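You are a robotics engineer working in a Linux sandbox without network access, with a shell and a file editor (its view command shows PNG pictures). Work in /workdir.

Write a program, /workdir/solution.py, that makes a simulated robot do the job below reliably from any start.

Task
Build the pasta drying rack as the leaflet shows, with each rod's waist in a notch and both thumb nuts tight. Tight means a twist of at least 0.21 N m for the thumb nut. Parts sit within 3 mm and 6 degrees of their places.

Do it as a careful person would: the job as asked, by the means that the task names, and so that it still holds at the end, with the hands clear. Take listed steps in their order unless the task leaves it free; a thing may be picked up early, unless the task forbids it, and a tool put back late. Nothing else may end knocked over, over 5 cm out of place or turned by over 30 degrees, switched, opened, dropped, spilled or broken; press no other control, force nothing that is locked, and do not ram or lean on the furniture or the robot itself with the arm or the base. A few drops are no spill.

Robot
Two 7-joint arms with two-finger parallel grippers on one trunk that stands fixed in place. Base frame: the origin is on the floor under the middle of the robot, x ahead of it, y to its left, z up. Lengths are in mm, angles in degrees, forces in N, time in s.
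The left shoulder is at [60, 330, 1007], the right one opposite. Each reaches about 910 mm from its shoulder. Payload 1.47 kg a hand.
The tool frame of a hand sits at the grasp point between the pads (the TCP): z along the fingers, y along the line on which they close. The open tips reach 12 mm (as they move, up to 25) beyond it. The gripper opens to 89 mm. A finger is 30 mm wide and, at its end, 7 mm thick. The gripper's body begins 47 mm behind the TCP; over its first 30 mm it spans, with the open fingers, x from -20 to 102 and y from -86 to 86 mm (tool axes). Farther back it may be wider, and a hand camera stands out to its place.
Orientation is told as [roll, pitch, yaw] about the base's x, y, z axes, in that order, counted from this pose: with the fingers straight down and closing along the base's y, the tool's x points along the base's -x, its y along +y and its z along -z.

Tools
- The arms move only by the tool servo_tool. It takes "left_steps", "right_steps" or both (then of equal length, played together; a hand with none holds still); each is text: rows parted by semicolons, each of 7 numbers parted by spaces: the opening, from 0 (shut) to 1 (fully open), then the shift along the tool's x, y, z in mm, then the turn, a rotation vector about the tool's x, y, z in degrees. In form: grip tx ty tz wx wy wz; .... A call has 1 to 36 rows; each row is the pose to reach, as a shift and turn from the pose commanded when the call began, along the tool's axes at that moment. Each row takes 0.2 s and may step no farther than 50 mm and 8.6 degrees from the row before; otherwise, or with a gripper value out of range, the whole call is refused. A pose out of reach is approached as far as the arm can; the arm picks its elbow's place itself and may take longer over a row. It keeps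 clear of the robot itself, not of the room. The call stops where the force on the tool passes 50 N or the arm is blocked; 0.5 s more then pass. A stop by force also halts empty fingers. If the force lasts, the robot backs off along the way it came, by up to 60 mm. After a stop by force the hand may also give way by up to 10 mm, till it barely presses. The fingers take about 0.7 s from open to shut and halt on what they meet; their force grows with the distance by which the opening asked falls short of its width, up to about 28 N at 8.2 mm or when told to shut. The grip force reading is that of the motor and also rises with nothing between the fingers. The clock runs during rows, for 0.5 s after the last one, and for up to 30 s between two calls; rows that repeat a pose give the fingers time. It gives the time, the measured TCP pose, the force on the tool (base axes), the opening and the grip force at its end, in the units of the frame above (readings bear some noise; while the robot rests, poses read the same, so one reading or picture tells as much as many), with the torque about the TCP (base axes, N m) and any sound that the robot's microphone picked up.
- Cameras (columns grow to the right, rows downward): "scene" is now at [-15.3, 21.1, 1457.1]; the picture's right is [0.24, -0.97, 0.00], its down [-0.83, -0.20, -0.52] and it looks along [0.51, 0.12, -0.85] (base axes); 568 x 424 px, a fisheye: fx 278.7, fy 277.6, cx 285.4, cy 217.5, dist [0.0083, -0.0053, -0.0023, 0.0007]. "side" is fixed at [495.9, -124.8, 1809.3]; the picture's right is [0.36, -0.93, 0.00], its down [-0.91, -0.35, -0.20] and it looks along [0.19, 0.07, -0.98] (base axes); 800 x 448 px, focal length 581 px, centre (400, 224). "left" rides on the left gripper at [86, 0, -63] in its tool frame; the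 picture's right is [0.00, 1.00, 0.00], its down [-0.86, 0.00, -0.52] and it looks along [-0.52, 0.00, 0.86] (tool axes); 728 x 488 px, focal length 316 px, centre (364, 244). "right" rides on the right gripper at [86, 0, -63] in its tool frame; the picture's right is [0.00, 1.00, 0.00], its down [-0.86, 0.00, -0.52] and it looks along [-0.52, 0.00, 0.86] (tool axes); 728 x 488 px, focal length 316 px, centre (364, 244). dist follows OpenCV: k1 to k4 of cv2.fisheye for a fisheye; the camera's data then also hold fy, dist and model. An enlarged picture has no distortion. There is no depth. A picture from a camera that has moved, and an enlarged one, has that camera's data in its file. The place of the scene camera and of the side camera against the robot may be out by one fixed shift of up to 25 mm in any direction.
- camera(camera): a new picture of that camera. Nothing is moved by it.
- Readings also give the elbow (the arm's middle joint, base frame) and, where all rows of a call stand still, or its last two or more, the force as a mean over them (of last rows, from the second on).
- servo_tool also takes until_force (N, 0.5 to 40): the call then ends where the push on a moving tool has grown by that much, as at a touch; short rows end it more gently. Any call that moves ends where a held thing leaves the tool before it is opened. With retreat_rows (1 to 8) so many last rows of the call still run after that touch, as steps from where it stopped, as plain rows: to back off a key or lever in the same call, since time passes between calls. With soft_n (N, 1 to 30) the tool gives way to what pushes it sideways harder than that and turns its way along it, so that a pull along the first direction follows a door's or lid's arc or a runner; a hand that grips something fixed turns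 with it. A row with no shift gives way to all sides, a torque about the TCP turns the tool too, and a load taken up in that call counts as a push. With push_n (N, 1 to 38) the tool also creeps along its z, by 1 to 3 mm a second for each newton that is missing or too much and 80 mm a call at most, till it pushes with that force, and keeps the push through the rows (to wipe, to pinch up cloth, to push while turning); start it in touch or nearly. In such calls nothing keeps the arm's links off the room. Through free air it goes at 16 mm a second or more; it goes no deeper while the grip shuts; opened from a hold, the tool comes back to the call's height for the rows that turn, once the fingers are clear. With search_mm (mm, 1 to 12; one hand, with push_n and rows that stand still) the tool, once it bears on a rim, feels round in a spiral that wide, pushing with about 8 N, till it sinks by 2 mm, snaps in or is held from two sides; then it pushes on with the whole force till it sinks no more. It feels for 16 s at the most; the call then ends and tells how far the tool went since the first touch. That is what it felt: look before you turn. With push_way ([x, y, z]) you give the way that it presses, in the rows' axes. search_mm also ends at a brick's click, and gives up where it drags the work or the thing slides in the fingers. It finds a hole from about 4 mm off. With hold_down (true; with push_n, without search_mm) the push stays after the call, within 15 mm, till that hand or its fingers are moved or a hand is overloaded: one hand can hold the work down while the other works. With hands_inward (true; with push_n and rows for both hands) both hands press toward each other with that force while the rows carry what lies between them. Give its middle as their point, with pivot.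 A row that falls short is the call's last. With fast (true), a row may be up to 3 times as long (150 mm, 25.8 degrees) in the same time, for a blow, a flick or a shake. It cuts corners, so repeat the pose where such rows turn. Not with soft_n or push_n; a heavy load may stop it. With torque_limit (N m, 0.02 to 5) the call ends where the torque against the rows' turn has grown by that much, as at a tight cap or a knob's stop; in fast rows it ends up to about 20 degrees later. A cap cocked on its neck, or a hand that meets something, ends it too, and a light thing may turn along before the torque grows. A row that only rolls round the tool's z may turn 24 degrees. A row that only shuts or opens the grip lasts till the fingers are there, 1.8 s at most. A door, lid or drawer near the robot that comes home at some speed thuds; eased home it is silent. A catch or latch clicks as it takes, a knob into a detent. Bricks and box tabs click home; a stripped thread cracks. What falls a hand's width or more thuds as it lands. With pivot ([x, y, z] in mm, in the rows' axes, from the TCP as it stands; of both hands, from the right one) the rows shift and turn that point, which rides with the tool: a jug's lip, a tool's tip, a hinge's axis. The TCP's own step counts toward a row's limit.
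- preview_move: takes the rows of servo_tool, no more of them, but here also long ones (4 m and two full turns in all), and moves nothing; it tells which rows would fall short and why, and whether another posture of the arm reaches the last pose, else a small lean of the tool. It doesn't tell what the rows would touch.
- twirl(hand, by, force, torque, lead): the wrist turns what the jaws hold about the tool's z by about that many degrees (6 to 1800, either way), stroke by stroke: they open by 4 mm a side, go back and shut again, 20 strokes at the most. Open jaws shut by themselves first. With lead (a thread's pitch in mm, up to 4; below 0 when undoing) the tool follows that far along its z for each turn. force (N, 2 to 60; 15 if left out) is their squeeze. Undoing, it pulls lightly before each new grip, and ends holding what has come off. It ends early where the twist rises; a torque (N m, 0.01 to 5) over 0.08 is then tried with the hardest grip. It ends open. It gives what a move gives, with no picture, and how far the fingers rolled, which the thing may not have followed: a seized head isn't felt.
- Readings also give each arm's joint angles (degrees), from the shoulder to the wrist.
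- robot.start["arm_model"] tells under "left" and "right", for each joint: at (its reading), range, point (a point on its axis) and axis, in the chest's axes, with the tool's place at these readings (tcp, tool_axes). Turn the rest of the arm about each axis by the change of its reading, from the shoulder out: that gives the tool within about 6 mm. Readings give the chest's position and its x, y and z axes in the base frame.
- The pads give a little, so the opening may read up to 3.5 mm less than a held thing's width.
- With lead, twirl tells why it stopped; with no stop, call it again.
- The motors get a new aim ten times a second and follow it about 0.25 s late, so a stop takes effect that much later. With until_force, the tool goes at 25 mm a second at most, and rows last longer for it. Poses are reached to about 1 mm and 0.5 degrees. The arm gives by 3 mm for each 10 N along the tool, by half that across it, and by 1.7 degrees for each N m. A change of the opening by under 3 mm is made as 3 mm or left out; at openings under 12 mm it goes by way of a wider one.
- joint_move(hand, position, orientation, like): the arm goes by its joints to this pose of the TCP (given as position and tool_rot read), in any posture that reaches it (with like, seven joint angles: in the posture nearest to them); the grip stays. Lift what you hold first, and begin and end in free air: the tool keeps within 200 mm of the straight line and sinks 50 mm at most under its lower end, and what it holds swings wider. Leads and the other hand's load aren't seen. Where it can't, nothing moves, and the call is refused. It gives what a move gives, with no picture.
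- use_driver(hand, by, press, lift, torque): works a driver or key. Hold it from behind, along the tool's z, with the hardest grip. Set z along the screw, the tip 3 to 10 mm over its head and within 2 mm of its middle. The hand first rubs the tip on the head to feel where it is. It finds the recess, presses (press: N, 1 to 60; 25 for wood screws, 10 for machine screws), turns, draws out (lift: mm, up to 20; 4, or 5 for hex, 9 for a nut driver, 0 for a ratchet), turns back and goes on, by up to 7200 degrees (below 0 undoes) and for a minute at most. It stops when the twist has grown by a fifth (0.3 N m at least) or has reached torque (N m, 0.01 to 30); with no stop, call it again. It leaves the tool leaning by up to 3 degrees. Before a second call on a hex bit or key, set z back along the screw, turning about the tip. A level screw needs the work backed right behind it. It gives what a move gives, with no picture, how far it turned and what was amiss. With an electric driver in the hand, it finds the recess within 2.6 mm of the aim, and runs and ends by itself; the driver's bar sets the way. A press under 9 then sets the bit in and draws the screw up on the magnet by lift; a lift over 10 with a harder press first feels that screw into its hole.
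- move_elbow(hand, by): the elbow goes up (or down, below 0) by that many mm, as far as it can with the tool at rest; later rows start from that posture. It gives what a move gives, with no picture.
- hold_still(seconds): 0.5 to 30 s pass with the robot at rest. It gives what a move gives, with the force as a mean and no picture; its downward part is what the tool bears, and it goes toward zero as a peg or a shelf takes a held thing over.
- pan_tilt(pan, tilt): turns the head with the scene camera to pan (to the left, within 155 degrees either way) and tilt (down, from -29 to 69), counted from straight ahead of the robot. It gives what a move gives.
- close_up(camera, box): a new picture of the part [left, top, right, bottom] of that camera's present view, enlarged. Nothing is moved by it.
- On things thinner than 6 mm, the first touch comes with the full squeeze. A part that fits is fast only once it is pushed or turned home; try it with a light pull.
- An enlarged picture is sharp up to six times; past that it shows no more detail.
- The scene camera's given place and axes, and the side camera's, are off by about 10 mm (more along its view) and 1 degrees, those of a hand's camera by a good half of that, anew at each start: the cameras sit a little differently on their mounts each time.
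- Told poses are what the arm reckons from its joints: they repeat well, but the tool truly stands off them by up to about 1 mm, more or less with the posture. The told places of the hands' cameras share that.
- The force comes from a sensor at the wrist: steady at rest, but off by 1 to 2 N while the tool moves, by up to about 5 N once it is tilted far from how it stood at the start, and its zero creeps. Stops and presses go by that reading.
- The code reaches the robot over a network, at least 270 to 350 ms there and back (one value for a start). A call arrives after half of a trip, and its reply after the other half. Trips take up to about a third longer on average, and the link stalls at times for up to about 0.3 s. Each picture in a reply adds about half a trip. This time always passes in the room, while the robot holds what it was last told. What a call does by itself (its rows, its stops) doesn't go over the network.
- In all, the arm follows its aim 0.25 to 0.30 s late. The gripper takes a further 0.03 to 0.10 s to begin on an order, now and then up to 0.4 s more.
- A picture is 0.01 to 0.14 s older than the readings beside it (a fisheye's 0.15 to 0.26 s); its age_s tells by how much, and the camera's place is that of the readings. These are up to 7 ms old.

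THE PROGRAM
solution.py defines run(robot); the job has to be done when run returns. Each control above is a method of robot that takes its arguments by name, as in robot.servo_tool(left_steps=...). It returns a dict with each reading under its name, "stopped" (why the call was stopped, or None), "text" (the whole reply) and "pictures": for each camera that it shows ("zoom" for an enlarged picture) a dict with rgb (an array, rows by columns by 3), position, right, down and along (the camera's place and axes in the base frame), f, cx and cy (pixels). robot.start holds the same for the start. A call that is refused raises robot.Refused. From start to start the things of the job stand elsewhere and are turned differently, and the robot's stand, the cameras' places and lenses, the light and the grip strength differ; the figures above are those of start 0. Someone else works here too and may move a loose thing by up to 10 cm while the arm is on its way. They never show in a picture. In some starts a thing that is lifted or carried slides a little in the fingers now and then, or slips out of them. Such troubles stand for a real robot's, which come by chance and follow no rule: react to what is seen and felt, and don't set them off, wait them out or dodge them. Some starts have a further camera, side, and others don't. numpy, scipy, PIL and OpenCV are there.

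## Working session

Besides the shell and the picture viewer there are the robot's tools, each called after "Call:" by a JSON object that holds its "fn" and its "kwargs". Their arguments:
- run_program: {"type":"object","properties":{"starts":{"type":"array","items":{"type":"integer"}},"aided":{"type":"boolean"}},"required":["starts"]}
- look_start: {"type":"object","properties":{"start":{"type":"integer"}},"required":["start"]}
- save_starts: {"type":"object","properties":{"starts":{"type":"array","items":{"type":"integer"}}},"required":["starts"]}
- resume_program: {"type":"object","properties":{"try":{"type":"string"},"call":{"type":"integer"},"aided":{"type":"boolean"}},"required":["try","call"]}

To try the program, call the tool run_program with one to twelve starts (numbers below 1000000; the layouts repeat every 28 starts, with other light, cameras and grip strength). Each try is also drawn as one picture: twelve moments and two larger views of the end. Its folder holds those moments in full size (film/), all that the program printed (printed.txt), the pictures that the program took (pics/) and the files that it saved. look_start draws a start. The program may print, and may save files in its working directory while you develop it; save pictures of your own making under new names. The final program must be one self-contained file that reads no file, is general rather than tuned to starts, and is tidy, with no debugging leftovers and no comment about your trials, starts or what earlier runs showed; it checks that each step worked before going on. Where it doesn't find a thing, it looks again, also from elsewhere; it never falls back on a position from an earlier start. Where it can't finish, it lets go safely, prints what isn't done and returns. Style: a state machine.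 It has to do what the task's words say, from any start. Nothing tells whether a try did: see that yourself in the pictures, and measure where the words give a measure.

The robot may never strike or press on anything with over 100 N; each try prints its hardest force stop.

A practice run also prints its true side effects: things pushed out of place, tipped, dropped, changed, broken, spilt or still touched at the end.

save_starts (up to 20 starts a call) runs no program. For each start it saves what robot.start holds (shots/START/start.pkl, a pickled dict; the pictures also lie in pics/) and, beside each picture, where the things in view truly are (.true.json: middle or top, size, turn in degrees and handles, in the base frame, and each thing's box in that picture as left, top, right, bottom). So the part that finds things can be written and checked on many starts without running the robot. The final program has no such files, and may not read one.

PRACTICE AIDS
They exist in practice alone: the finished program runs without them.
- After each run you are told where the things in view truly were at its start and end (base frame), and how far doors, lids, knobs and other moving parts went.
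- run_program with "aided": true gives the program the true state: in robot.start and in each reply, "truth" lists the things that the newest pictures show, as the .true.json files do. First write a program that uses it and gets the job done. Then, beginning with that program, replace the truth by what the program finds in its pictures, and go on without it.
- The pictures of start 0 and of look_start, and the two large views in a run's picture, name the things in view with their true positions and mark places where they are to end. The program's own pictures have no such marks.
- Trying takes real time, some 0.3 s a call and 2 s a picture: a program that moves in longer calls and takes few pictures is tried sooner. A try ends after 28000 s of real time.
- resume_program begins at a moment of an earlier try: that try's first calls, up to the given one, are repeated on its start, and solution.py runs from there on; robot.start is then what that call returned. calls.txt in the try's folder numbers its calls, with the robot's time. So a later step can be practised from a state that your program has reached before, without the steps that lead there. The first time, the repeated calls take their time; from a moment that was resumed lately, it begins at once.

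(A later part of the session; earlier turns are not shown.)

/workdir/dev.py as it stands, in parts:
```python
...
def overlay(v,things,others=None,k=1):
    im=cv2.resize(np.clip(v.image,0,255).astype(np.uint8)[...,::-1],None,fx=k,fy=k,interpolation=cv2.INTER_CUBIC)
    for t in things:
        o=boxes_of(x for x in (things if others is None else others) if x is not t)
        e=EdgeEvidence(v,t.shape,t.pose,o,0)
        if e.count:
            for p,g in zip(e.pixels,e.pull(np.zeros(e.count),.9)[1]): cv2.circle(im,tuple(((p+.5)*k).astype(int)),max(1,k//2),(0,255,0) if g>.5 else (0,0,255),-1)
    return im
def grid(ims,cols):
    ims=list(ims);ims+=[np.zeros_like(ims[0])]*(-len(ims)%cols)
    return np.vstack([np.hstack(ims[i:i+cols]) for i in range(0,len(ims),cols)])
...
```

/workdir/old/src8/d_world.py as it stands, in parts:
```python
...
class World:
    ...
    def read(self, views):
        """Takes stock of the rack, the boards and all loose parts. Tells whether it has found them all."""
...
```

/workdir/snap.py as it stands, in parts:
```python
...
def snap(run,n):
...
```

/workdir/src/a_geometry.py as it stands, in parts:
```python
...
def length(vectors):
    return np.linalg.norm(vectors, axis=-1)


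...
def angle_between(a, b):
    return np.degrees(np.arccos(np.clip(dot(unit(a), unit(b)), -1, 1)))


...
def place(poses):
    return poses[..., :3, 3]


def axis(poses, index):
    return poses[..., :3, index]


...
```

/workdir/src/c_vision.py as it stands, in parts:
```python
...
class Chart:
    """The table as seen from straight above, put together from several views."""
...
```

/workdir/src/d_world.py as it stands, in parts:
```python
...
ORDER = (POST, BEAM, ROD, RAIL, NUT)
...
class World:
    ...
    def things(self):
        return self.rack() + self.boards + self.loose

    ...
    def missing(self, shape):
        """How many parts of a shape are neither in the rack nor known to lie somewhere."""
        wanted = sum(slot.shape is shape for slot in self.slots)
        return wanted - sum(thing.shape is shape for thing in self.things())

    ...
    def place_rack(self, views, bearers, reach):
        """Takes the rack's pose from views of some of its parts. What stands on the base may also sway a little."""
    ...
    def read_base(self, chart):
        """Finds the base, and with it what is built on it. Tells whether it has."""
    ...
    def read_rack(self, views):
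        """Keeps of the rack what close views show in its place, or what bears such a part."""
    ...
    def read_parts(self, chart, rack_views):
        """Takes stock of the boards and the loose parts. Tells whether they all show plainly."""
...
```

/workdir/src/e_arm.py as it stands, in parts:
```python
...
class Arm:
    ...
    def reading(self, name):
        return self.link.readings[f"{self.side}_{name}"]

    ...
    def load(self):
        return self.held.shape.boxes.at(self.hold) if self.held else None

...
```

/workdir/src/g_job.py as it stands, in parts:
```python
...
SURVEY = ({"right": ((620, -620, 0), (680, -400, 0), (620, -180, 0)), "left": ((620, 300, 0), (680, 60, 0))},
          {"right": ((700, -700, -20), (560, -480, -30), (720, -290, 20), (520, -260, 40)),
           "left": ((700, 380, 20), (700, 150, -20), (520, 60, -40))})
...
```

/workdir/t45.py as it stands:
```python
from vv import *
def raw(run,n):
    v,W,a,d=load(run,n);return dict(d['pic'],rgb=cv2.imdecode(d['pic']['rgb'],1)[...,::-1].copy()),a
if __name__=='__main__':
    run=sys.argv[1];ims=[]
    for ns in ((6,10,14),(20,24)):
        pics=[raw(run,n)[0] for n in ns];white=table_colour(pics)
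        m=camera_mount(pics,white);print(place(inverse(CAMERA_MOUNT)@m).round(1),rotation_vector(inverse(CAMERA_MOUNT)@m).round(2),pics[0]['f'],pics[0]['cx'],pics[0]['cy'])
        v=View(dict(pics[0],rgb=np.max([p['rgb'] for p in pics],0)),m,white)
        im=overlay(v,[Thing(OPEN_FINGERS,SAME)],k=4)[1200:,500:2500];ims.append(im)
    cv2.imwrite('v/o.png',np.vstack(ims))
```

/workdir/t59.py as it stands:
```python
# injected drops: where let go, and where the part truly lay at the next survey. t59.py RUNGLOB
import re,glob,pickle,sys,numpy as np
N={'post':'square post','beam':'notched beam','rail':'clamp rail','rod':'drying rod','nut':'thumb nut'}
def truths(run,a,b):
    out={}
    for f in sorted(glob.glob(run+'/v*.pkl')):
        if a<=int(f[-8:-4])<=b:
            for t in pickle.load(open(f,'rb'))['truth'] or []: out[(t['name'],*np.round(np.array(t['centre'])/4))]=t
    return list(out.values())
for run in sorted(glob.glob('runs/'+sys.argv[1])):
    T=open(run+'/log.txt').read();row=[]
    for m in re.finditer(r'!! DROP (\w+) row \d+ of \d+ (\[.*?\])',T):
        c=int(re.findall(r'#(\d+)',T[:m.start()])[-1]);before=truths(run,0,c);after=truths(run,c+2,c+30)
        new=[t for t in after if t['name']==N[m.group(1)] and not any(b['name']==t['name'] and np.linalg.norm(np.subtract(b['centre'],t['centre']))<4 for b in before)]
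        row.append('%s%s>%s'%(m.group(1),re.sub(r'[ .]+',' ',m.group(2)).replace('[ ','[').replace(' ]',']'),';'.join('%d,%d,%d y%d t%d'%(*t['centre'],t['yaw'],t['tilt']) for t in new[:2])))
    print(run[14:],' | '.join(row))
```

```bash
cd /workdir && cat src/g_job.py; cat suffix.py; cat x8.py
```

```text
# ================================================================ the job

MOST_SETBACKS = 8       # in a row, with no part added between them
MOST_MOVES = 16         # likewise
TWIST = 0.3             # N m
STUD_PITCH = 1.0

# Where a nut feels for its stud, in the tool frame: beside it, right on it, and then round about.
NUT_TOUCHES = np.vstack([4.5 * Y, 0 * X, 1.6 * spokes(Z, 6), 3 * X, -3 * X])

# The rounds of a survey: for each arm, the spots that its camera looks down from, with the hand's heading.
SURVEY = ({"right": ((620, -620, 0), (680, -400, 0), (620, -180, 0)), "left": ((620, 300, 0), (680, 60, 0))},
          {"right": ((700, -700, -20), (560, -480, -30), (720, -290, 20), (520, -260, 40)),
           "left": ((700, 380, 20), (700, 150, -20), (520, 60, -40))})


class Job:
    """The state machine. Each state does one step, checks it, and returns the next state."""

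    def __init__(self, robot):
        link, self.world = Link(robot), World()
        self.arms = right, left = Arm(link, self.world, "right"), Arm(link, self.world, "left")
        right.other, left.other = left, right
        self.planner = Planner(self.world, self.arms)
        self.move = self.rescue = None      # the present move, and the last one made only to free a hand
        self.subject = None                 # the part to be examined
        self.setbacks = self.moves = self.most_done = 0
        self.inspected = False              # whether the rack has been looked over since it was last worked on

    def run(self):
        state = self.start
        while state:
            try:
                state = state()
            except Setback as setback:
                print(f"Setback in {state.__name__}: {setback}.")
                self.setbacks += 1
                if state in (self.sight, self.pick, self.insert, self.release, self.set_down):
                    self.planner.failed.append(self.move)
                state = self.recover if self.setbacks < MOST_SETBACKS else self.finish

    # ---- states

    def start(self):
        for arm in self.arms:
            arm.unwind()
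        return self.survey

    def survey(self):
        """Looks the table and the rack over, and again from other spots if something is not plainly found."""
        world, views = self.world, []
        for spots in SURVEY:
            for arm in sorted(self.arms, key=Arm.is_parked):
                views += arm.scan(spots[arm.side])
            chart = Chart(views)
            found = world.read_base(chart)
            if found:
                rack_views = self.sight_rack([]) if world.built() or world.is_berthed() else []
                world.read_rack(rack_views)
                if world.read_parts(chart, rack_views):
                    break
        if not found:
            raise Setback("the base is not in view")
        return self.choose

    def choose(self):
        world, slots = self.world, self.world.open_slots()
        done = sum(slot.done() for slot in world.slots)
        if done > self.most_done:
            self.most_done, self.setbacks, self.moves, self.planner.failed = done, 0, 0, []
        if not self.inspected and (not slots or slots[0].shape is RAIL):
            return self.inspect
        if not slots or self.moves == MOST_MOVES:
            return self.finish
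        for thing in world.loose:
            due = slots[0].shape is NUT or thing.boxes().gap(world.rack_zone()) < 0
            if thing.shape is NUT and due and not thing.examined:
                self.subject = thing
                return self.examine
        self.inspected, self.moves = False, self.moves + 1
        if slots[0].thing:
            self.move = self.planner.regrip(slots[0])
            return self.regrip
        self.move = self.planner.clear(world.rack_zone())
        if not self.move and not world.is_berthed() and not world.built():
            return self.draw_base
        self.move = self.move or self.planner.fill(slots)
        if not self.move:
            return self.draw_part
        return self.sight if self.move.slot else self.pick

    def draw_base(self):
        """Hooks the base and slides it toward where the hands can reach over the rack."""
        base = self.world.base
        arm, opening, start, tools, end = self.planner.pull()
        grip = inverse(base.pose) @ start
        arm.travel(raised(start, HOVER))
        arm.set_opening(opening)
        self.world.place_rack([arm.look()], [base], 8)
        arm.line_up(raised(base.pose @ grip, NEAR), np.zeros((1, 3)), Z)
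        if arm.feel(base.pose @ grip, -Z, 8) > 3:
            raise Setback("the fingers met something on their way to the base")
        arm.follow(tools)
        base.pose = end
        with suppress(Setback):     # the robot stops as the base leaves the fingers, as it would for a lost load
            arm.go(raised(tools[-1], LIFT), 8)
        arm.go(raised(tools[-1], 2 * LIFT))
        self.sight_rack([base], BASE.half[2] + 2)
        return self.choose

    def draw_part(self):
        """Draws a part out from among others, so that the fingers have room at its end."""
        arm, start, end = self.planner.draw_out(self.world.open_slots()[0])
        arm.travel(raised(start, NEAR))
        arm.set_opening(0.0)
        if arm.feel(start, -Z, 4) > 2.5:
            raise Setback("the fingers met something on their way behind a part")
        arm.feel(end, unit(place(end) - place(start)), 8)
        arm.feel(raised(arm.aim, LIFT), Z, 8)
        return self.survey

    def sight(self):
        """Looks at the seat while the hand is still empty, so that the part can be carried straight there."""
        move = self.move
        self.sight_seat(move.arm, move.slot, raised(self.planner.tool_at(move), move.handling.entry))
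        return self.pick

    def pick(self):
        """Looks at the part from close by, takes it and lifts it."""
        move = self.move
        arm, thing = move.arm, move.thing
        tool = self.planner.tool_at(move, thing.pose)
        arm.travel(backed(tool, HOVER))
        arm.set_opening(move.handling.opening)
        views = []
        for back in (HOVER, NEAR):
            arm.go(backed(tool, back))
            views.append(arm.look())
            if relocate(views, thing, self.world.others(thing)) < SURE:
                raise Setback(f"the {thing.shape.name} is not where it was seen")
            alike = thing.pose @ thing.shape.symmetries
            thing.pose = alike[np.argmin(length(rotation_vector(inverse(tool) @ alike @ move.grasp)))]
            tool = thing.pose @ move.grasp
        arm.line_up(backed(tool, NEAR - 4), np.zeros((1, 3)), axis(tool, 2))
        if arm.feel(tool, axis(tool, 2), 4) > 2.5:
            raise Setback(f"the fingers met something on their way to the {thing.shape.name}")
        arm.close_on(thing, move.width, move.grasp)
        arm.go(raised(arm.aim, max(LIFT, move.handling.entry)), 10)
        return self.insert if move.slot else self.set_down

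    def insert(self):
        """Brings the part over its seat and lowers it in. After a miss it looks at the seat again."""
        move, planner = self.move, self.planner
        arm, slot, handling = move.arm, move.slot, move.handling
        for _ in range(3):
            self.hover(move, handling.entry)
            tool = planner.tool_at(move)
            arm.line_up(raised(tool, handling.entry - 4), carry(arm.hold, handling.joints), Z)
            if slot.shape is NUT and self.start_nut(move, tool):
                return self.tighten
            if slot.shape is not NUT and self.lower_in(move, tool):
                return self.release
            arm.go(raised(arm.aim, handling.entry + 2 - arm.height_over(tool)), 8)
            self.sight_seat(arm, slot, arm.pose())
        raise Setback(f"the {slot} does not go into its seat")

    def release(self):
        """Lets go of a part in its seat, and sees that it stays there."""
        move = self.move
        self.world.put_in(move.slot, move.thing)
        move.arm.set_opening(move.handling.release)
        move.arm.withdraw()
        if not self.world.holds(move.slot, [move.arm.look()]):
            raise Setback(f"the {move.slot} is not in its seat")
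        return self.choose

    def regrip(self):
        """Brings the open fingers round a nut that is on its stud but not yet tight."""
        move = self.move
        arm = move.arm
        self.sight_seat(arm, move.slot, self.planner.tool_at(move, self.world.seat(move.slot)))
        tool = self.planner.tool_at(move, raised(self.world.seat(move.slot), 2))
        arm.travel(raised(tool, NEAR))
        arm.set_opening(move.handling.opening)
        if arm.feel(tool, -Z, 4) > 2.5:
            raise Setback(f"the fingers met something on their way to the {move.slot}")
        return self.tighten

    def tighten(self):
        """Runs the nut down its stud till the twist is reached, and checks that it had not merely jammed."""
        arm, slot = self.move.arm, self.move.slot
        seat = slot.thing.pose = self.world.seat(slot)
        centred = place(raised(seat, 2) @ self.move.grasp)
        for _ in range(6):
            turned, reached = arm.twirl(1440, TWIST, STUD_PITCH)
            slot.turned += turned
            arm.go(aimed(centred, bearing(axis(arm.pose(), 0))))
            if reached:
                break
        arm.withdraw()
        views = [arm.look()]
        self.world.place_rack(views, [], 6)
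        run_down = slot.turned / 360 * STUD_PITCH > NUT_RUN / 2
        slot.tight = reached and run_down and self.world.holds(slot, views)
        if not slot.tight:
            raise Setback(f"the {slot} did not run down tight")
        return self.choose

    def set_down(self):
        """Lays the part down at the chosen pose."""
        move = self.move
        arm, thing = move.arm, move.thing
        self.hover(move, LIFT)
        tool = self.planner.tool_at(move)
        arm.go(raised(tool, 12))
        if arm.feel(raised(tool, -4), -Z, 3) > 10:
            raise Setback(f"something is in the way of the {thing.shape.name}")
        arm.set_opening(move.handling.opening)
        arm.withdraw()
        self.subject = thing
        return self.examine

    def examine(self):
        """Looks at a loose part from two sides to see just how it lies."""
        thing = self.subject
        arm = min(self.arms, key=lambda arm: length(place(thing.pose) - arm.shoulder) + 200 * arm.is_parked())
        views = arm.look_at(carry(thing.pose, thing.shape.core), 150, 2, ignoring=[thing])
        if (locate_nut if thing.shape is NUT else locate)(views, thing, self.world.others(thing)) < SURE:
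            raise Setback(f"the {thing.shape.name} does not lie where it should")
        thing.examined = True
        return self.choose

    def inspect(self):
        """Looks the top of the rack over: before the rail covers the rods, and at the end."""
        world = self.world
        views = self.sight_rack(world.built(BEAM, RAIL)[-1:])
        for slot in world.slots:
            if slot.thing and slot.shape in (ROD, NUT) and not world.holds(slot, views):
                raise Setback(f"the {slot} does not show in its seat")
        self.inspected = True
        return self.choose

    def recover(self):
        """Frees the hands, laying down what they hold, so that the table can be surveyed anew."""
        for arm in self.arms:
            arm.back_off()
            if arm.held:
                self.move = self.rescue = None if self.move is self.rescue else self.planner.lay_down(arm)
                if self.move:
                    return self.set_down
                arm.let_go()
        return self.survey

    def finish(self):
        for arm in self.arms:
            for step in (arm.back_off, arm.let_go, arm.park):
                with suppress(Setback):
                    step()
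        left = [str(slot) for slot in self.world.slots if not slot.done()]
        if left or not self.inspected:
            print(f"Not done: {', '.join(left) or 'the last check of the rack'}.")
        else:
            print("The rack is built and both thumb nuts are tight.")

    # ---- steps that several states share

    def hover(self, move, height):
        """Holds the part so high over where it is to go, allowing for any slide in the fingers."""
        arm = move.arm
        arm.travel(raised(self.planner.tool_at(move), height))
        for _ in range(3):
            arm.check_hold(arm.look())
            goal = raised(self.planner.tool_at(move), height)
            if arm.is_at(goal, 3, 1.5):
                return
            arm.travel(goal)
        raise Setback(f"the {move.thing.shape.name} keeps sliding in the fingers")

    def lower_in(self, move, tool):
        """Lowers the part till it bears, feeling for its hole if need be. Tells whether it is in its seat."""
        arm, handling = move.arm, move.handling
        hanging = arm.reading("force")[2]
        arm.feel(raised(tool, -4), -Z, handling.force)
        if move.slot.shape is not ROD and arm.height_over(tool) > handling.entry / 3:
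            arm.search(2 * handling.force)
            arm.feel(raised(tool, -4), -Z, handling.force)
        bears = arm.link.readings["stopped"] or arm.reading("force")[2] > hanging + handling.force / 4
        arm.check_hold(arm.look())
        return bears and self.world.sits(move.slot, arm.held.pose)

    def start_nut(self, move, tool):
        """Sets the nut on its stud. It is on once it sinks deeper than it does with the stud beside its hole."""
        arm, heights = move.arm, []
        for aside in NUT_TOUCHES:
            spot = tool @ shift(aside)
            arm.line_up(raised(spot, max(heights, default=4) + 4), carry(arm.hold, move.handling.joints), Z)
            if arm.feel(raised(spot, -5), -Z, move.handling.force) < 1:
                break
            heights.append(arm.height_over(tool))
            if heights[-1] < heights[0] - 1.2:
                self.world.put_in(move.slot, move.thing)
                move.slot.turned = 0.0
                return True
        return False

    def sight_rack(self, bearers, height=RACK_HEIGHT):
        """Looks down on the rack at a height over the base's middle, and takes the rack's pose from that."""
        world = self.world
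        points = carry(world.base.pose, np.outer((-135, 0, 135), X) + height * Z)
        views = min(self.arms, key=Arm.is_parked).look_at(points, 260, 2, ignoring=world.rack())
        world.place_rack(views, bearers, 20)
        return views

    def sight_seat(self, arm, slot, tool):
        """Looks at what is to bear a part, with the hand turned much as it is to put the part in."""
        world, views = self.world, []
        bearers = world.bearers(slot)
        for points in world.marks(slot):
            views += arm.look_at(points, 130, 1 if slot.shape in (POST, ROD) else 2, tool, [*bearers, slot.thing])
        world.place_rack(views, bearers, 6)
        return views


def run(robot):
    Job(robot).run()


# ======== DEV ONLY
import pickle, time, os, traceback
_LOG = open('log.txt', 'w'); _J = [None]; _N = [0]; _T = {}
def log(*a):
    print(*a, file=_LOG, flush=True)
def _pp(T): return '%s x%s z%s' % (place(T).round(1), axis(T, 0).round(3), axis(T, 2).round(3))
np.set_printoptions(suppress=True, linewidth=200)
_call = Link.call
def _logged(self, control, **k):
    t0 = time.time(); r = _call(self, control, **k); _N[0] += 1
    side = k.get('hand') or k.get('camera') or ('left' if 'left_steps' in k else 'right')
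    if control == 'preview_move':
        if 'every row' not in r['text']: log('  #%d preview' % _N[0], r['text'][:300].replace('\n', ' '))
    elif control not in ('camera', 'hold_still'):
        rows = k.get(side + '_steps', '').count(';') + 1
        extra = [l for l in r['text'].split('\n') if not l.startswith(('left_', 'right_', 'chest', 'head', 'time'))] if control == 'twirl' or 'search_mm' in k else ''
        log('  #%d %s %s n%d' % (_N[0], control[:5], side[0], rows), {a: b for a, b in k.items() if a in ('until_force', 'push_n')} or '', r[side + '_position'], r[side + '_tool_rot'], 'F', r[side + '_force'], 'w', r[side + '_gripper_width'], 'j', np.round(r[side + '_joint angles']).astype(int), 't%.0f' % r['time_s'], (r['stopped'] or '')[:130], r.get('sound') or '', extra)
    if r.get('truth'):
        T = r['truth']; _T['t'] = T if isinstance(T, list) else T['things']
    return r
Link.call = _logged
_SHAPES = {s.name: s for s in (BASE, POST, BEAM, RAIL, ROD, NUT, FRAME_BOARD, ROD_BOARD, STUD_END)}
def _th(t): return t and (t.shape.name, t.pose.copy())
def _state(job):
    w = job.world
    return dict(base=_th(w.base), boards=[_th(t) for t in w.boards], loose=[_th(t) for t in w.loose], slots=[(_th(s.thing), s.tight) for s in w.slots],
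                arms=[dict(mount=a.mount, white=a.white, opening=a.opening, held=w.loose.index(a.held) if a.held in w.loose else None, hold=a.hold, held_width=a.held_width) for a in job.arms],
                readings={k: v for k, v in job.arms[0].link.readings.items() if k not in ('pictures', 'truth')}, call=_N[0], done=job.most_done)
_picture = Arm.picture
def _saved(self):
    p = _picture(self); n = _N[0]
    pickle.dump(dict(pic=dict(p, rgb=cv2.imencode('.jpg', p['rgb'][..., ::-1], [1, 97])[1]), side=self.side, state=_state(_J[0]), truth=_T.get('t')), open('v%04d.pkl' % n, 'wb'))
    log('  #%d picture %s' % (n, self.side)); return p
Arm.picture = _saved
def _wrap(cls, name, after):
    f = getattr(cls, name)
    def g(self, *a, **k):
        before = after(self, a, None, None); r = None
        try:
            r = f(self, *a, **k); return r
        finally:
            after(self, a, r, (before,))
    setattr(cls, name, g)
def _d(a, b):
    m = inverse(a) @ b; return '%s %s' % (place(m).round(1), rotation_vector(m).round(1))
def _hold(self, a, r, b):
    if b is None: return self.hold.copy()
    log('    hold change', _d(b[0], self.hold), 'like %.2f' % likeness([a[0]], self.held, self.world.others(self.held)), _AG[0], max(_AG[1:])); _AG.clear()
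_wrap(Arm, 'check_hold', _hold)
def _rack(self, a, r, b):
    if b is None: return [t.pose.copy() for t in self.rack()]
    log('    rack', [(t.shape.name, (place(t.pose) - place(p)).round(1).tolist()) for t, p in zip(self.rack()[:4], b[0])], 'like', [round(likeness(a[0], t, self.others(t)), 2) for t in a[1]], 'base', place(self.base.pose).round(1), bearing(axis(self.base.pose, 0)).round(2),
        'tips', [carry(t.pose, STUD_TIP * X).round(1) for t in self.built(POST)])
_wrap(World, 'place_rack', _rack)
def _sits(self, a, r, b):
    if b: seat = self.seat(a[0]) if len(a) < 3 else a[2]; log('    sits', a[0], r, (place(a[1]) - place(seat)).round(1), angle_between(axis(a[1], 2 if a[0].shape is NUT else 0), axis(seat, 2 if a[0].shape is NUT else 0)).round(1))
_wrap(World, 'sits', _sits)
def _holds(self, a, r, b):
    if b: log('    holds', a[0], r, 'like %.2f' % likeness(a[1], a[0].thing, self.others(a[0].thing)))
_wrap(World, 'holds', _holds)
def _read(self, a, r, b):
    if b:
        for t in [self.base] * bool(self.base) + self.boards + self.loose: log('    ', t.shape.name, _pp(t.pose), 'like %.2f' % likeness(a[0].views, t, self.others(t)))
_wrap(World, 'read_parts', _read)
def _seat(self, a, r, b):
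    if b: log('    read_seat', a[0], 'seated' if a[0].thing else 'no', len(self.loose))
_wrap(World, 'read_seat', _seat)
_locate = locate
def locate(views, thing, others, reach=10.0):
    p = thing.pose; r = _locate(views, thing, others, reach)
    if _J[0] and _J[0].move and thing is _J[0].move.thing: log('    locate', thing.shape.name, (place(thing.pose) - place(p)).round(1), _pp(thing.pose), 'like %.2f' % r)
    return r
_locate_nut = locate_nut
def locate_nut(views, nut, others):
    p = nut.pose; r = _locate_nut(views, nut, others)
    if _J[0] and nut is _J[0].subject:
        tr = [t for t in _T.get('t', []) if t['name'] == 'thumb nut' and length(t['centre'] - place(nut.pose)) < 30]
        log('    examined', (place(nut.pose) - place(p)).round(1), angle_between(axis(p, 2), axis(nut.pose, 2)).round(), _pp(nut.pose), 'like %.2f' % r, 'tilt %.0f' % angle_between(axis(nut.pose, 2), Z), [(t['centre'], t.get('tilt')) for t in tr])
    return r
_relocate = relocate
def relocate(views, thing, others):
    p = thing.pose; r = _relocate(views, thing, others)
    log('    relocate', thing.shape.name, (place(thing.pose) - place(p)).round(1), _pp(thing.pose), 'like %.2f' % r)
    return r
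_agreement = agreement; _AG = []
def agreement(*a):
    r = _agreement(*a); _AG.append(round(float(r), 2)); return r
def _restore(job, st, big):
    w = job.world; mk = lambda t: t and Thing(_SHAPES[t[0]], t[1])
    w.base, w.boards, w.loose = mk(st['base']), [mk(t) for t in st['boards']], [mk(t) for t in st['loose']]
    for s, (t, tight) in zip(w.slots, st['slots']): s.thing, s.tight = mk(t), tight
    for a, d in zip(job.arms, st['arms']):
        a.mount, a.white, a.opening, a.hold, a.held_width = d['mount'], d['white'], d['opening'], d['hold'], d['held_width']
        a.held = None if d['held'] is None else w.loose[d['held']]
    job.arms[0].link.readings = st['readings']; _N[0] = st['call']; job.most_done = st['done']
    if big: w.outline, w.room = big
    for a in job.arms: a.aim = a.taken_at = a.pose()
def run(robot):
    job = _J[0] = Job.__new__(Job); first = None
    resume = RESUME and pickle.load(open(RESUME, 'rb'))
    if resume: robot.start.update({k: v for k, v in resume['state']['readings'].items() if k not in robot.start})
    job.__init__(robot)
    if resume: _restore(job, resume['state'], pickle.load(open(os.path.dirname(RESUME) + '/room.pkl', 'rb'))); first = resume.get('name', 'choose')
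    t0 = time.time()
    for name in ('start', 'survey', 'choose', 'draw_base', 'draw_part', 'sight', 'pick', 'insert', 'release', 'regrip', 'tighten', 'set_down', 'examine', 'inspect', 'recover', 'finish'):
        def make(name, f):
            def g():
                m = job.move
                log('== %s call %d real %.0f' % (name, _N[0], time.time() - t0), '%s %s -> %s g%s' % (m.arm.side, m.thing.shape.name, m.slot or _pp(m.pose), np.argmin(np.abs(m.handling.grasps - m.grasp).sum((1, 2)))) if name == 'pick' else '')
                if name in ('choose', 'survey', 'recover', 'inspect'):
                    pickle.dump(dict(name=name, state=_state(job)), open('s%04d.pkl' % _N[0], 'wb'))
                    pickle.dump((job.world.outline, job.world.room), open('room.pkl', 'wb'))
                if STOP and STOP(job, name): return None
                try: return f()
                except Setback as e: log('!! SETBACK', e); raise
            g.__name__ = name; return g
        setattr(job, name, make(name, getattr(job, name)))
    if first: job.start = getattr(job, first)
    try: job.run()
    except Exception:
        log(traceback.format_exc()); print(traceback.format_exc()[-900:])
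    print('calls', _N[0], 'real %.0f' % (time.time() - t0))

# ---- experiment: let parts go in mid carry, and skip the long twirl
_ODDS = dict(post=0.3, beam=0.55, rod=0.22, rail=0.5, nut=0.45); _LEFT = dict(post=1, beam=1, rod=2, rail=1, nut=2)
_DROP = [None]; _RNG = [None]; _SEEN = []
_follow = Arm.follow
def _f(self, poses):
    if _RNG[0] is None: _RNG[0] = np.random.default_rng(int(self.link.robot.start['pictures']['scene']['rgb'].astype(np.int64).sum()))
    _DROP[0] = None
    if self.held and len(poses) > 8:
        n = self.held.shape.name
        if _LEFT[n] and _RNG[0].random() < _ODDS[n]: _LEFT[n] -= 1; _DROP[0] = int(_RNG[0].integers(0, len(poses) - 1))
    _follow(self, poses)
Arm.follow = _f
_play = Arm.play
def _p(self, poses, **options):
    if self.held and _DROP[0] is not None:
        if _DROP[0] < len(poses):
            k = _DROP[0]; _DROP[0] = None; rows = self.rows(np.array(poses[:k + 3])).split('; ')
            rows[k:] = ['%.3f %s' % ((self.held_width + 9) / FULL_OPENING, r.split(' ', 1)[1]) for r in rows[k:]]
            log('!! DROP', self.held.shape.name, 'row', k, 'of', len(poses), place(poses[min(k + 1, len(poses) - 1)] @ self.hold).round())
            self.link.call('servo_tool', **{self.side + '_steps': '; '.join(rows)})
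            self.aim = self.pose(); name = self.held.shape.name; self.held = None; self.opening = self.reading('gripper_width')
            raise Setback(f'the {name} slipped (test)')
        _DROP[0] -= len(poses)
    return _play(self, poses, **options)
Arm.play = _p
_twirl = Arm.twirl
def _t(self, degrees, torque, lead):
    _twirl(self, 500, torque, lead); return 3000, True
Arm.twirl = _t
_pic2 = Arm.picture
def _pic(self):
    p = _pic2(self); _SEEN.append(_T.get('t') or []); return p
Arm.picture = _pic
_NAMES = {'square post': POST, 'notched beam': BEAM, 'clamp rail': RAIL, 'drying rod': ROD, 'thumb nut': NUT}
_survey = Job.survey
def _s(self):
    _SEEN.clear(); r = _survey(self); done = set()
    for t in [t for T in _SEEN for t in T if t['name'] in _NAMES]:
        c = np.array(t['centre'], float); key = tuple((c / 3).round())
        if key in done: continue
        done.add(key); shape = _NAMES[t['name']]
        d = min([length(c - carry(m.pose, (20 if shape is POST else 0) * X)) for m in self.world.things() if m.shape is shape], default=999)
        if d > 4.5: log('!! UNMATCHED', t['name'], c.round(), {k: v for k, v in t.items() if k in ('size', 'turn', 'tilt', 'yaw')}, 'nearest %.0f' % d)
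    return r
Job.survey = _s
```

```bash
cd /workdir && cat t51.py && cat snap.py && python3 t59.py '037_*' 2>&1 | cut -c1-170
```

```text
# replay logged surveys with the present code: t51.py first|later [RUNGLOB]
from snap import *
from t45 import raw
import re
def replay(run,call,first=False,nmax=5):
    log=open(f'runs/{run}/log.txt').read()
    seg=re.split(r'\n== ',log[log.index(f'== survey call {call} '):])[0]
    ns=list(map(int,re.findall(r'#(\d+) picture',seg)))[:nmax]
    f=[raw(run,n) for n in sorted(int(x[-8:-4]) for x in glob.glob(f'runs/{run}/v*.pkl'))[:5]]
    cal={}
    for side in('left','right'):
        p=[r[0] for r in f if r[1].side==side];cal[side]=camera_mount(p,table_colour(p)),table_colour(p)
    views=[]
    for n in ns:
        p,a=raw(run,n);a.mount,a.white=cal[a.side];views.append(a.view(p,a.pose(),FULL_OPENING))
    W=World() if first else snap(run,call)[0]
    t0=time.time();ch=Chart(views);ok=W.read_base(ch);before=len(W.built());rv=views if not first else []
    W.read_rack(rv);plain=W.read_parts(ch,rv)
    return W,views,plain,before,time.time()-t0
if __name__=='__main__':
  for run in sorted(glob.glob('runs/'+sys.argv[2])):
    run=run[5:]
    if not glob.glob(f'runs/{run}/v000[68].pkl'): continue
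    calls=list(map(int,re.findall(r'== survey call (\d+)',open(f'runs/{run}/log.txt').read())))
    for call in calls[:1] if sys.argv[1]=='first' else calls[1:3]:
        W,views,plain,before,dt=replay(run,call,call==calls[0])
        L=[(likeness(views,t,W.others(t)),t) for t in W.loose];L.sort(key=lambda x:x[0])
        print(run,call,plain,'built %d->%d'%(before,len(W.built())),'miss',[W.missing(s) for s in ORDER],len(W.boards),'%.0fs'%dt,*['%s %.2f z%.0f'%(t.shape.name,l,t.pose[2,3]) for l,t in L[:2]],'rodz',sorted(round(t.pose[2,3]) for t in W.loose if t.shape is ROD)[::7] if call==calls[0] else sorted(round(t.pose[2,3]) for t in W.loose if t.shape is ROD),flush=True)
from vv import *
_S = {s.name: s for s in (BASE, POST, BEAM, RAIL, ROD, NUT, FRAME_BOARD, ROD_BOARD)}
def snap(run,n):
    r=glob.glob(f'/workdir/runs/{run}*')[0];st=pickle.load(open(r+'/s%04d.pkl'%n,'rb'))['state']
    W=World();mk=lambda t:t and Thing(_S[t[0]],t[1])
    W.base,W.boards,W.loose=mk(st['base']),[mk(t) for t in st['boards']],[mk(t) for t in st['loose']]
    for s,(t,tight) in zip(W.slots,st['slots']): s.thing,s.tight=mk(t),tight
    W.outline,W.room=pickle.load(open(r+'/room.pkl','rb'))
    L=FakeLink();L.readings=st['readings'];A=[Arm(L,W,s) for s in('right','left')];A[0].other,A[1].other=A[1],A[0]
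    return W,A,Planner(W,A),L
100 post[599 -270 905]>600,-152,797 y-2 t79;606,-18,869 y-2 t3
101 rod[608 62 1012]>581,13,746 y37 t90 | nut[608 -341 1020]>590,-304,753 y-2 t90 | nut[630 -514 861]>631,-531,760 y38 t180
102 post[656 -308 876]>686,-358,771 y103 t90 | rod[653 235 926]>658,287,771 y-98 t31 | nut[624 -448 830]>646,-433,764 y-137 t161 | nut[640 -488 840]>646,-436,760 y-153 t1
103 nut[623 -210 841]>657,-165,748 y-118 t180 | post[642 -246 911]> | rod[679 194 859]> | rod[606 73 1012]> | nut[551 -388 1229]>520,-210,753 y-96 t90
104 beam[601 -343 1019]>649,-447,778 y77 t6 | nut[608 -395 985]>1119,-1477,8 y-97 t0
105 rail[601 -92 1016]>600,-161,992 y89 t6 | nut[597 -515 830]>594,-569,748 y120 t0
106 post[650 -247 909]>678,-105,779 y68 t90 | rod[668 154 889]>696,176,768 y94 t120 | rod[634 128 958]>623,172,766 y-112 t58
107 post[557 -323 986]>631,-283,779 y-38 t90 | rod[692 18 859]>719,23,768 y-84 t60 | rod[631 23 958]>635,44,766 y-92 t90 | rail[599 -514 1015]>603,-510,765 y101 t90
96 rod[604 -79 1012]>570,38,746 y-86 t30 | rod[605 33 1012]>588,31,746 y-89 t30 | rail[600 -301 1016]>587,-361,859 y90 t51
97 rail[607 -495 1002]>580,-474,769 y38 t86
98 rod[602 -138 1012]>585,-5,746 y-86 t18 | rail[646 -484 894]>654,-475,766 y33 t0 | nut[618 -506 925]>728,-545,766 y-75 t145 | nut[585 -495 919]>576,-534,760 y4 t0
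99 post[667 -362 912]>678,-426,779 y-75 t84 | rod[607 -85 1012]>842,-228,746 y132 t166 | rod[606 -110 1012]>801,-119,746 y-98 t100
```

```bash
cd /workdir && for r in 96 100 105 97 107; do echo "--- $r"; grep -E "^== survey|^!!" runs/037_start$r/log.txt | cut -c1-150 | grep -A7 -E "DROP (rail|post)" | head -${N:-9} | tail -8; done; cat t45.py | head -12; cat vv.py | head -40
```

```text
--- 96
!! DROP rail row 17 of 25 [ 600. -301. 1016.]
!! SETBACK the rail slipped (test)
== survey call 569 real 1456 
!! UNMATCHED square post [ 601. -262.  869.] {'size': [22.0, 22.0, 245.0], 'yaw': -1.0, 'tilt': 2} nearest 7
!! UNMATCHED square post [605. -26. 869.] {'size': [22.0, 22.0, 245.0], 'yaw': -1.0, 'tilt': 2} nearest 6
!! UNMATCHED clamp rail [ 587. -361.  859.] {'size': [266.0, 26.0, 12.0], 'yaw': 90.0, 'tilt': 51} nearest 999
!! SETBACK there is no part in view and in reach for the rail
== survey call 649 real 1696 
--- 100
!! DROP post row 1 of 6 [ 599. -270.  905.]
!! SETBACK the post slipped (test)
== survey call 98 real 459 
!! SETBACK the post slipped out of the fingers
== survey call 153 real 682 
!! UNMATCHED square post [ 608. -128.  799.] {'size': [22.0, 22.0, 245.0], 'yaw': 32.0, 'tilt': 78} nearest 145
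!! UNMATCHED square post [528. -21. 869.] {'size': [22.0, 22.0, 245.0], 'yaw': 33.0, 'tilt': 4} nearest 5
!! SETBACK the base is not where it was seen
--- 105
!! DROP rail row 21 of 25 [ 601.  -92. 1016.]
!! SETBACK the rail slipped (test)
== survey call 472 real 1280 
!! UNMATCHED clamp rail [ 600. -161.  992.] {'size': [266.0, 26.0, 12.0], 'yaw': 89.0, 'tilt': 6} nearest 999
!! UNMATCHED clamp rail [ 588. -163.  978.] {'size': [266.0, 26.0, 12.0], 'yaw': 80.0, 'tilt': 0} nearest 999
!! SETBACK there is no part in view and in reach for the rail
== survey call 551 real 1494 
!! SETBACK the left arm finds no place to look from
--- 97
!! DROP rail row 13 of 26 [ 607. -495. 1002.]
!! SETBACK the rail slipped (test)
== survey call 451 real 1242 
!! UNMATCHED clamp rail [ 580. -474.  769.] {'size': [266.0, 26.0, 12.0], 'yaw': 38.0, 'tilt': 86} nearest 999
!! SETBACK there is no part in view and in reach for the rail
== survey call 529 real 1492 
!! UNMATCHED clamp rail [ 580. -474.  769.] {'size': [266.0, 26.0, 12.0], 'yaw': 38.0, 'tilt': 86} nearest 999
!! SETBACK there is no part in view and in reach for the rail
--- 107
!! SETBACK the post slipped (test)
== survey call 138 real 548 
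!! DROP rod row 0 of 17 [692.  18. 859.]
!! SETBACK the rod slipped (test)
== survey call 355 real 1044 
!! DROP rod row 4 of 14 [631.  23. 958.]
!! SETBACK the rod slipped (test)
--
from vv import *
def raw(run,n):
    v,W,a,d=load(run,n);return dict(d['pic'],rgb=cv2.imdecode(d['pic']['rgb'],1)[...,::-1].copy()),a
if __name__=='__main__':
    run=sys.argv[1];ims=[]
    for ns in ((6,10,14),(20,24)):
        pics=[raw(run,n)[0] for n in ns];white=table_colour(pics)
        m=camera_mount(pics,white);print(place(inverse(CAMERA_MOUNT)@m).round(1),rotation_vector(inverse(CAMERA_MOUNT)@m).round(2),pics[0]['f'],pics[0]['cx'],pics[0]['cy'])
        v=View(dict(pics[0],rgb=np.max([p['rgb'] for p in pics],0)),m,white)
        im=overlay(v,[Thing(OPEN_FINGERS,SAME)],k=4)[1200:,500:2500];ims.append(im)
    cv2.imwrite('v/o.png',np.vstack(ims))
# python3 vv.py run n1 n2 ... : overlay of the believed world on saved views
from dev import *
_S = {s.name: s for s in (BASE, POST, BEAM, RAIL, ROD, NUT, FRAME_BOARD, ROD_BOARD)}
def load(run,n):
    d=pickle.load(open(glob.glob(f'/workdir/runs/{run}*')[0]+'/v%04d.pkl'%n,'rb'))
    st=d['state'];W=World();mk=lambda t:t and Thing(_S[t[0]],t[1])
    W.base,W.boards,W.loose=mk(st['base']),[mk(t) for t in st['boards']],[mk(t) for t in st['loose']]
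    for s,(t,tight) in zip(W.slots,st['slots']): s.thing,s.tight=mk(t),tight
    L=FakeLink();L.readings=st['readings'];A=[Arm(L,W,s) for s in('right','left')];A[0].other,A[1].other=A[1],A[0]
    for a,e in zip(A,st['arms']):
        a.mount,a.white,a.opening,a.hold,a.held_width=e['mount'],e['white'],e['opening'],e['hold'],e['held_width']
        a.held=None if e['held'] is None else W.loose[e['held']]
    a=A[d['side']=='left'];pic=dict(d['pic'],rgb=cv2.imdecode(d['pic']['rgb'],1)[...,::-1].copy())
    if a.white is None: a.white=table_colour([pic])
    v=a.view(pic,a.pose(),a.reading('gripper_width'))
    return v,W,a,d
if __name__=='__main__':
    ims=[]
    for n in map(int,sys.argv[2:]):
        v,W,a,d=load(sys.argv[1],n)
        im=overlay(v,W.things());cv2.putText(im,str(n),(5,20),0,.6,(255,255,0),2);ims.append(im)
    cv2.imwrite('/workdir/v/o.png',grid(ims,min(2,len(ims))))
```

```bash
cd /workdir && grep -E "^== survey|^!! (DROP|UNM)" runs/037_start107/log.txt | tail -6 | cut -c1-130; cat > t60.py <<'E'
# all views of a logged survey
from t51 import *
def survey_views(run,call):
    log=open(f'runs/{run}/log.txt').read()
    seg=re.split(r'\n== ',log[log.index(f'== survey call {call} '):])[0]
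    ns=list(map(int,re.findall(r'#(\d+) picture',seg)))
    table,rack=[],[]
    for n in ns:
        v,W,a,d=load(run,n)
        (table if angle_between(axis(v.pose,2),-Z)<3 and a.reading('gripper_width')>85 else rack).append(v)
    return table,rack[-2:],d['truth'],ns
def replay2(run,call):
    table,rack,truth,ns=survey_views(run,call)
    W=snap(run,call)[0];ch=Chart(table);W.read_base(ch)
    if rack:
        try: W.place_rack(rack,[],20)
        except Setback: pass
    W.read_rack(rack);t0=time.time();plain=W.read_parts(ch,rack)
    return W,ch,rack,plain,time.time()-t0
CASES=[('037_start96',569),('037_start100',153),('037_start105',472),('037_start97',451)]
if __name__=='__main__':
    ims=[]
    for run,call in CASES:
        W,ch,rack,plain,dt=replay2(run,call)
        print(run,len(ch.views),len(rack),plain,[W.missing(s) for s in ORDER],round(dt))
        vs=ch.views+rack
        ims+=[cv2.resize(overlay(vs[i],W.things()),None,fx=.55,fy=.55) for i in (1,2,3,-1)]
    cv2.imwrite('v/o.png',grid(ims,4))
E
python3 t60.py
```

```text
== survey call 735 real 1821 
!! DROP rail row 16 of 28 [ 599. -514. 1015.]
== survey call 812 real 1983 
!! UNMATCHED clamp rail [ 603. -510.  765.] {'size': [266.0, 26.0, 12.0], 'yaw': 101.0, 'tilt': 90} nearest 8
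== survey call 912 real 2264 
!! UNMATCHED clamp rail [ 603. -510.  765.] {'size': [266.0, 26.0, 12.0], 'yaw': 101.0, 'tilt': 90} nearest 8
Still running in the background as job /tmp/bash_jobs.1000/b3a2bdcbf157 (pid 13146).
```

```bash
cd /workdir && cat /tmp/bash_jobs.1000/b3a2bdcbf157/stdout | tail -5; top -bn1 | head -12
```

```text
!! DROP rail row 16 of 28 [ 599. -514. 1015.]
== survey call 812 real 1983 
!! UNMATCHED clamp rail [ 603. -510.  765.] {'size': [266.0, 26.0, 12.0], 'yaw': 101.0, 'tilt': 90} nearest 8
== survey call 912 real 2264 
!! UNMATCHED clamp rail [ 603. -510.  765.] {'size': [266.0, 26.0, 12.0], 'yaw': 101.0, 'tilt': 90} nearest 8
top - 04:14:07 up 1 day, 51 min,  0 users,  load average: 1.01, 0.91, 0.81
Tasks: 83 total, 2 running, 81 sleep, 0 d-sleep, 0 stopped, 0 zombie
%Cpu(s): 51.2 us,  2.4 sy,  0.0 ni, 46.3 id,  0.0 wa,  0.0 hi,  0.0 si,  0.0 st 
MiB Mem :   3984.7 total,   2478.1 free,   1413.4 used,    349.9 buff/cache     
MiB Swap:      0.0 total,      0.0 free,      0.0 used.   2571.4 avail Mem 

  PID USER      PR  NI    VIRT    RES    SHR S  %CPU  %MEM     TIME+ COMMAND
13152 agent     20   0 1565536   1.1g  51400 R  98.8  27.2   9:48.70 python3.13
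    1 root      10 -10   68124  15056  10036 S   4.9   0.4   5:37.09 process_a+
    2 root      20   0       0      0      0 S   0.0   0.0   0:00.02 kthreadd
    3 root      20   0       0      0      0 S   0.0   0.0   0:00.00 pool_work+
    4 root       0 -20       0      0      0 I   0.0   0.0   0:00.00 kworker/R+
```

```bash
cd /workdir && sleep 100; cat /tmp/bash_jobs.1000/b3a2bdcbf157/stdout | tail -4; cat /tmp/bash_jobs.1000/b3a2bdcbf157/rc; cat dev.py | head -30
```

```text
== survey call 812 real 1983 
!! UNMATCHED clamp rail [ 603. -510.  765.] {'size': [266.0, 26.0, 12.0], 'yaw': 101.0, 'tilt': 90} nearest 8
== survey call 912 real 2264 
!! UNMATCHED clamp rail [ 603. -510.  765.] {'size': [266.0, 26.0, 12.0], 'yaw': 101.0, 'tilt': 90} nearest 8
import pickle,sys,glob,time,json
for f in sorted(glob.glob('/workdir/src/[a-h]_*.py')): exec(compile(open(f).read(),f,'exec'))
def told_pose(read,h):
    T=shift(read[h+'_position']);T[:3,:3]=Rotation.from_euler('xyz',read[h+'_tool_rot'],degrees=True).as_matrix();return T@np.diag([-1.,1.,-1.,1.])
SH={'pasta rack base':BASE,'square post':POST,'notched beam':BEAM,'clamp rail':RAIL,'drying rod':ROD,'thumb nut':NUT,'rack rod board':ROD_BOARD,'rack frame board':FRAME_BOARD}
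def truth_pose(t):
    yaw=t['yaw']+(90 if t['name'] in('square post','drying rod','rack rod board','rack frame board') else 0)
    T=shift(t['centre'])@turn(Z,yaw)
    if 'board' in t['name']:T[2,3]=746
    if t['name']=='thumb nut':T[2,3]+=2
    return T@shift((-20,0,0)) if t['name']=='square post' else T
def overlay(v,things,others=None,k=1):
    im=cv2.resize(np.clip(v.image,0,255).astype(np.uint8)[...,::-1],None,fx=k,fy=k,interpolation=cv2.INTER_CUBIC)
    for t in things:
        o=boxes_of(x for x in (things if others is None else others) if x is not t)
        e=EdgeEvidence(v,t.shape,t.pose,o,0)
        if e.count:
            for p,g in zip(e.pixels,e.pull(np.zeros(e.count),.9)[1]): cv2.circle(im,tuple(((p+.5)*k).astype(int)),max(1,k//2),(0,255,0) if g>.5 else (0,0,255),-1)
    return im
def grid(ims,cols):
    ims=list(ims);ims+=[np.zeros_like(ims[0])]*(-len(ims)%cols)
    return np.vstack([np.hstack(ims[i:i+cols]) for i in range(0,len(ims),cols)])
def pp(T): return '%s x%s z%s'%(place(T).round(1),axis(T,0).round(3),axis(T,2).round(3))
np.set_printoptions(suppress=True,linewidth=200)
def truth_world(n):
    T={}
    for f in glob.glob(f'/workdir/shots/{n}/pics/*.true.json'):
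        for t in json.load(open(f))['things']:T[t['name'],tuple(t['centre'])]=t
    W=World()
    for t in T.values():cat: /tmp/bash_jobs.1000/b3a2bdcbf157/rc: No such file or directory
```

```bash
cd /workdir && kill -- -$(cat /tmp/bash_jobs.1000/b3a2bdcbf157/pid); cat > t61.py <<'E'
from t60 import *
import cProfile,pstats
run,call=CASES[0]
t0=time.time();table,rack,truth,ns=survey_views(run,call);print(len(table),len(rack),ns,time.time()-t0,flush=True)
p=cProfile.Profile();p.enable();W,ch,rack,plain,dt=replay2(run,call);p.disable()
pstats.Stats(p).sort_stats('cumtime').print_stats(16)
E
timeout 500 python3 t61.py 2>&1 | cut -c1-150 | grep -v '^$' | head -24
```

```text
16 0 [574, 578, 582, 590, 594, 598, 602, 606, 610, 614, 620, 624, 628, 632, 637, 641] 1.3391706943511963
         29459776 function calls (29459526 primitive calls) in 258.297 seconds
   Ordered by: cumulative time
   List reduced from 376 to 16 due to restriction <16>
   ncalls  tottime  percall  cumtime  percall filename:lineno(function)
        1    0.000    0.000  258.297  258.297 /workdir/t60.py:12(replay2)
       17    0.007    0.000  253.119   14.889 /workdir/src/d_world.py:184(find)
        1    0.000    0.000  251.673  251.673 /workdir/src/d_world.py:256(read_parts)
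        2    0.000    0.000  248.600  124.300 /workdir/src/d_world.py:246(gather)
       71    0.014    0.000  206.036    2.902 /workdir/src/c_vision.py:303(locate_near)
    85408   29.259    0.000  149.055    0.002 /workdir/src/c_vision.py:86(__init__)
      377    0.045    0.000  105.033    0.279 /workdir/src/c_vision.py:291(locate)
     3127    2.090    0.001  102.041    0.033 /workdir/src/c_vision.py:182(likeness)
      568    0.975    0.002   94.845    0.167 /workdir/src/c_vision.py:165(fit)
     2441    0.010    0.000   89.726    0.037 {built-in method builtins.max}
     2736    0.086    0.000   89.668    0.033 /workdir/src/c_vision.py:313(<lambda>)
   135452    2.349    0.000   60.246    0.000 /workdir/src/c_vision.py:69(sees)
  1954091   56.962    0.000   56.962    0.000 {method 'reduce' of 'numpy.ufunc' objects}
       23    1.685    0.073   46.937    2.041 /workdir/src/c_vision.py:246(candidates)
   135452   13.886    0.000   43.437    0.000 /workdir/src/a_geometry.py:173(hide)
     4309   30.127    0.007   30.127    0.007 {filter2D}
```

```bash
cd /workdir && python3 - <<'E'
import re
s=open('t60.py').read()
s=s.replace("(table if angle_between(axis(v.pose,2),-Z)<3 and a.reading('gripper_width')>85 else rack).append(v)","(table if any(length(place(v.pose)[:2]-p[:2])<12 for r in SURVEY for q in r.values() for p in q) else rack).append(v)")
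s=s[:s.index("CASES=")]+'''CASES=[('037_start96',569),('037_start100',153),('037_start105',472),('037_start97',451),('037_start107',812)]
def after(run,call):
    "the world as the run had it after that survey, and the views"
    table,rack,truth,ns=survey_views(run,call)
    d=glob.glob(f'runs/{run}*')[0];n=min(k for k in (int(x[-8:-4]) for x in glob.glob(d+'/s*.pkl')) if k>ns[-1]-1)
    return snap(run,n)[0],Chart(table),rack
if __name__=='__main__':
    ims=[]
    for run,call in CASES[:4]:
        W,ch,rack=after(run,call)
        print(run,len(ch.views),len(rack),[W.missing(s) for s in ORDER])
        vs=ch.views+rack
        near=sorted(vs,key=lambda v:length(place(v.pose)[:2]-(600,-330)))
        ims+=[cv2.resize(overlay(v,W.things()),None,fx=.55,fy=.55) for v in near[:4]]
    cv2.imwrite('v/o.png',grid(ims,4))
'''
open('t60.py','w').write(s)
E
timeout 300 python3 t60.py
```

```text
037_start96 12 2 [0, 0, 0, 1, 0]
037_start100 12 2 [0, 0, 0, 0, 0]
037_start105 12 2 [0, 0, 0, 1, 0]
037_start97 12 2 [0, 0, 0, 1, 0]
```

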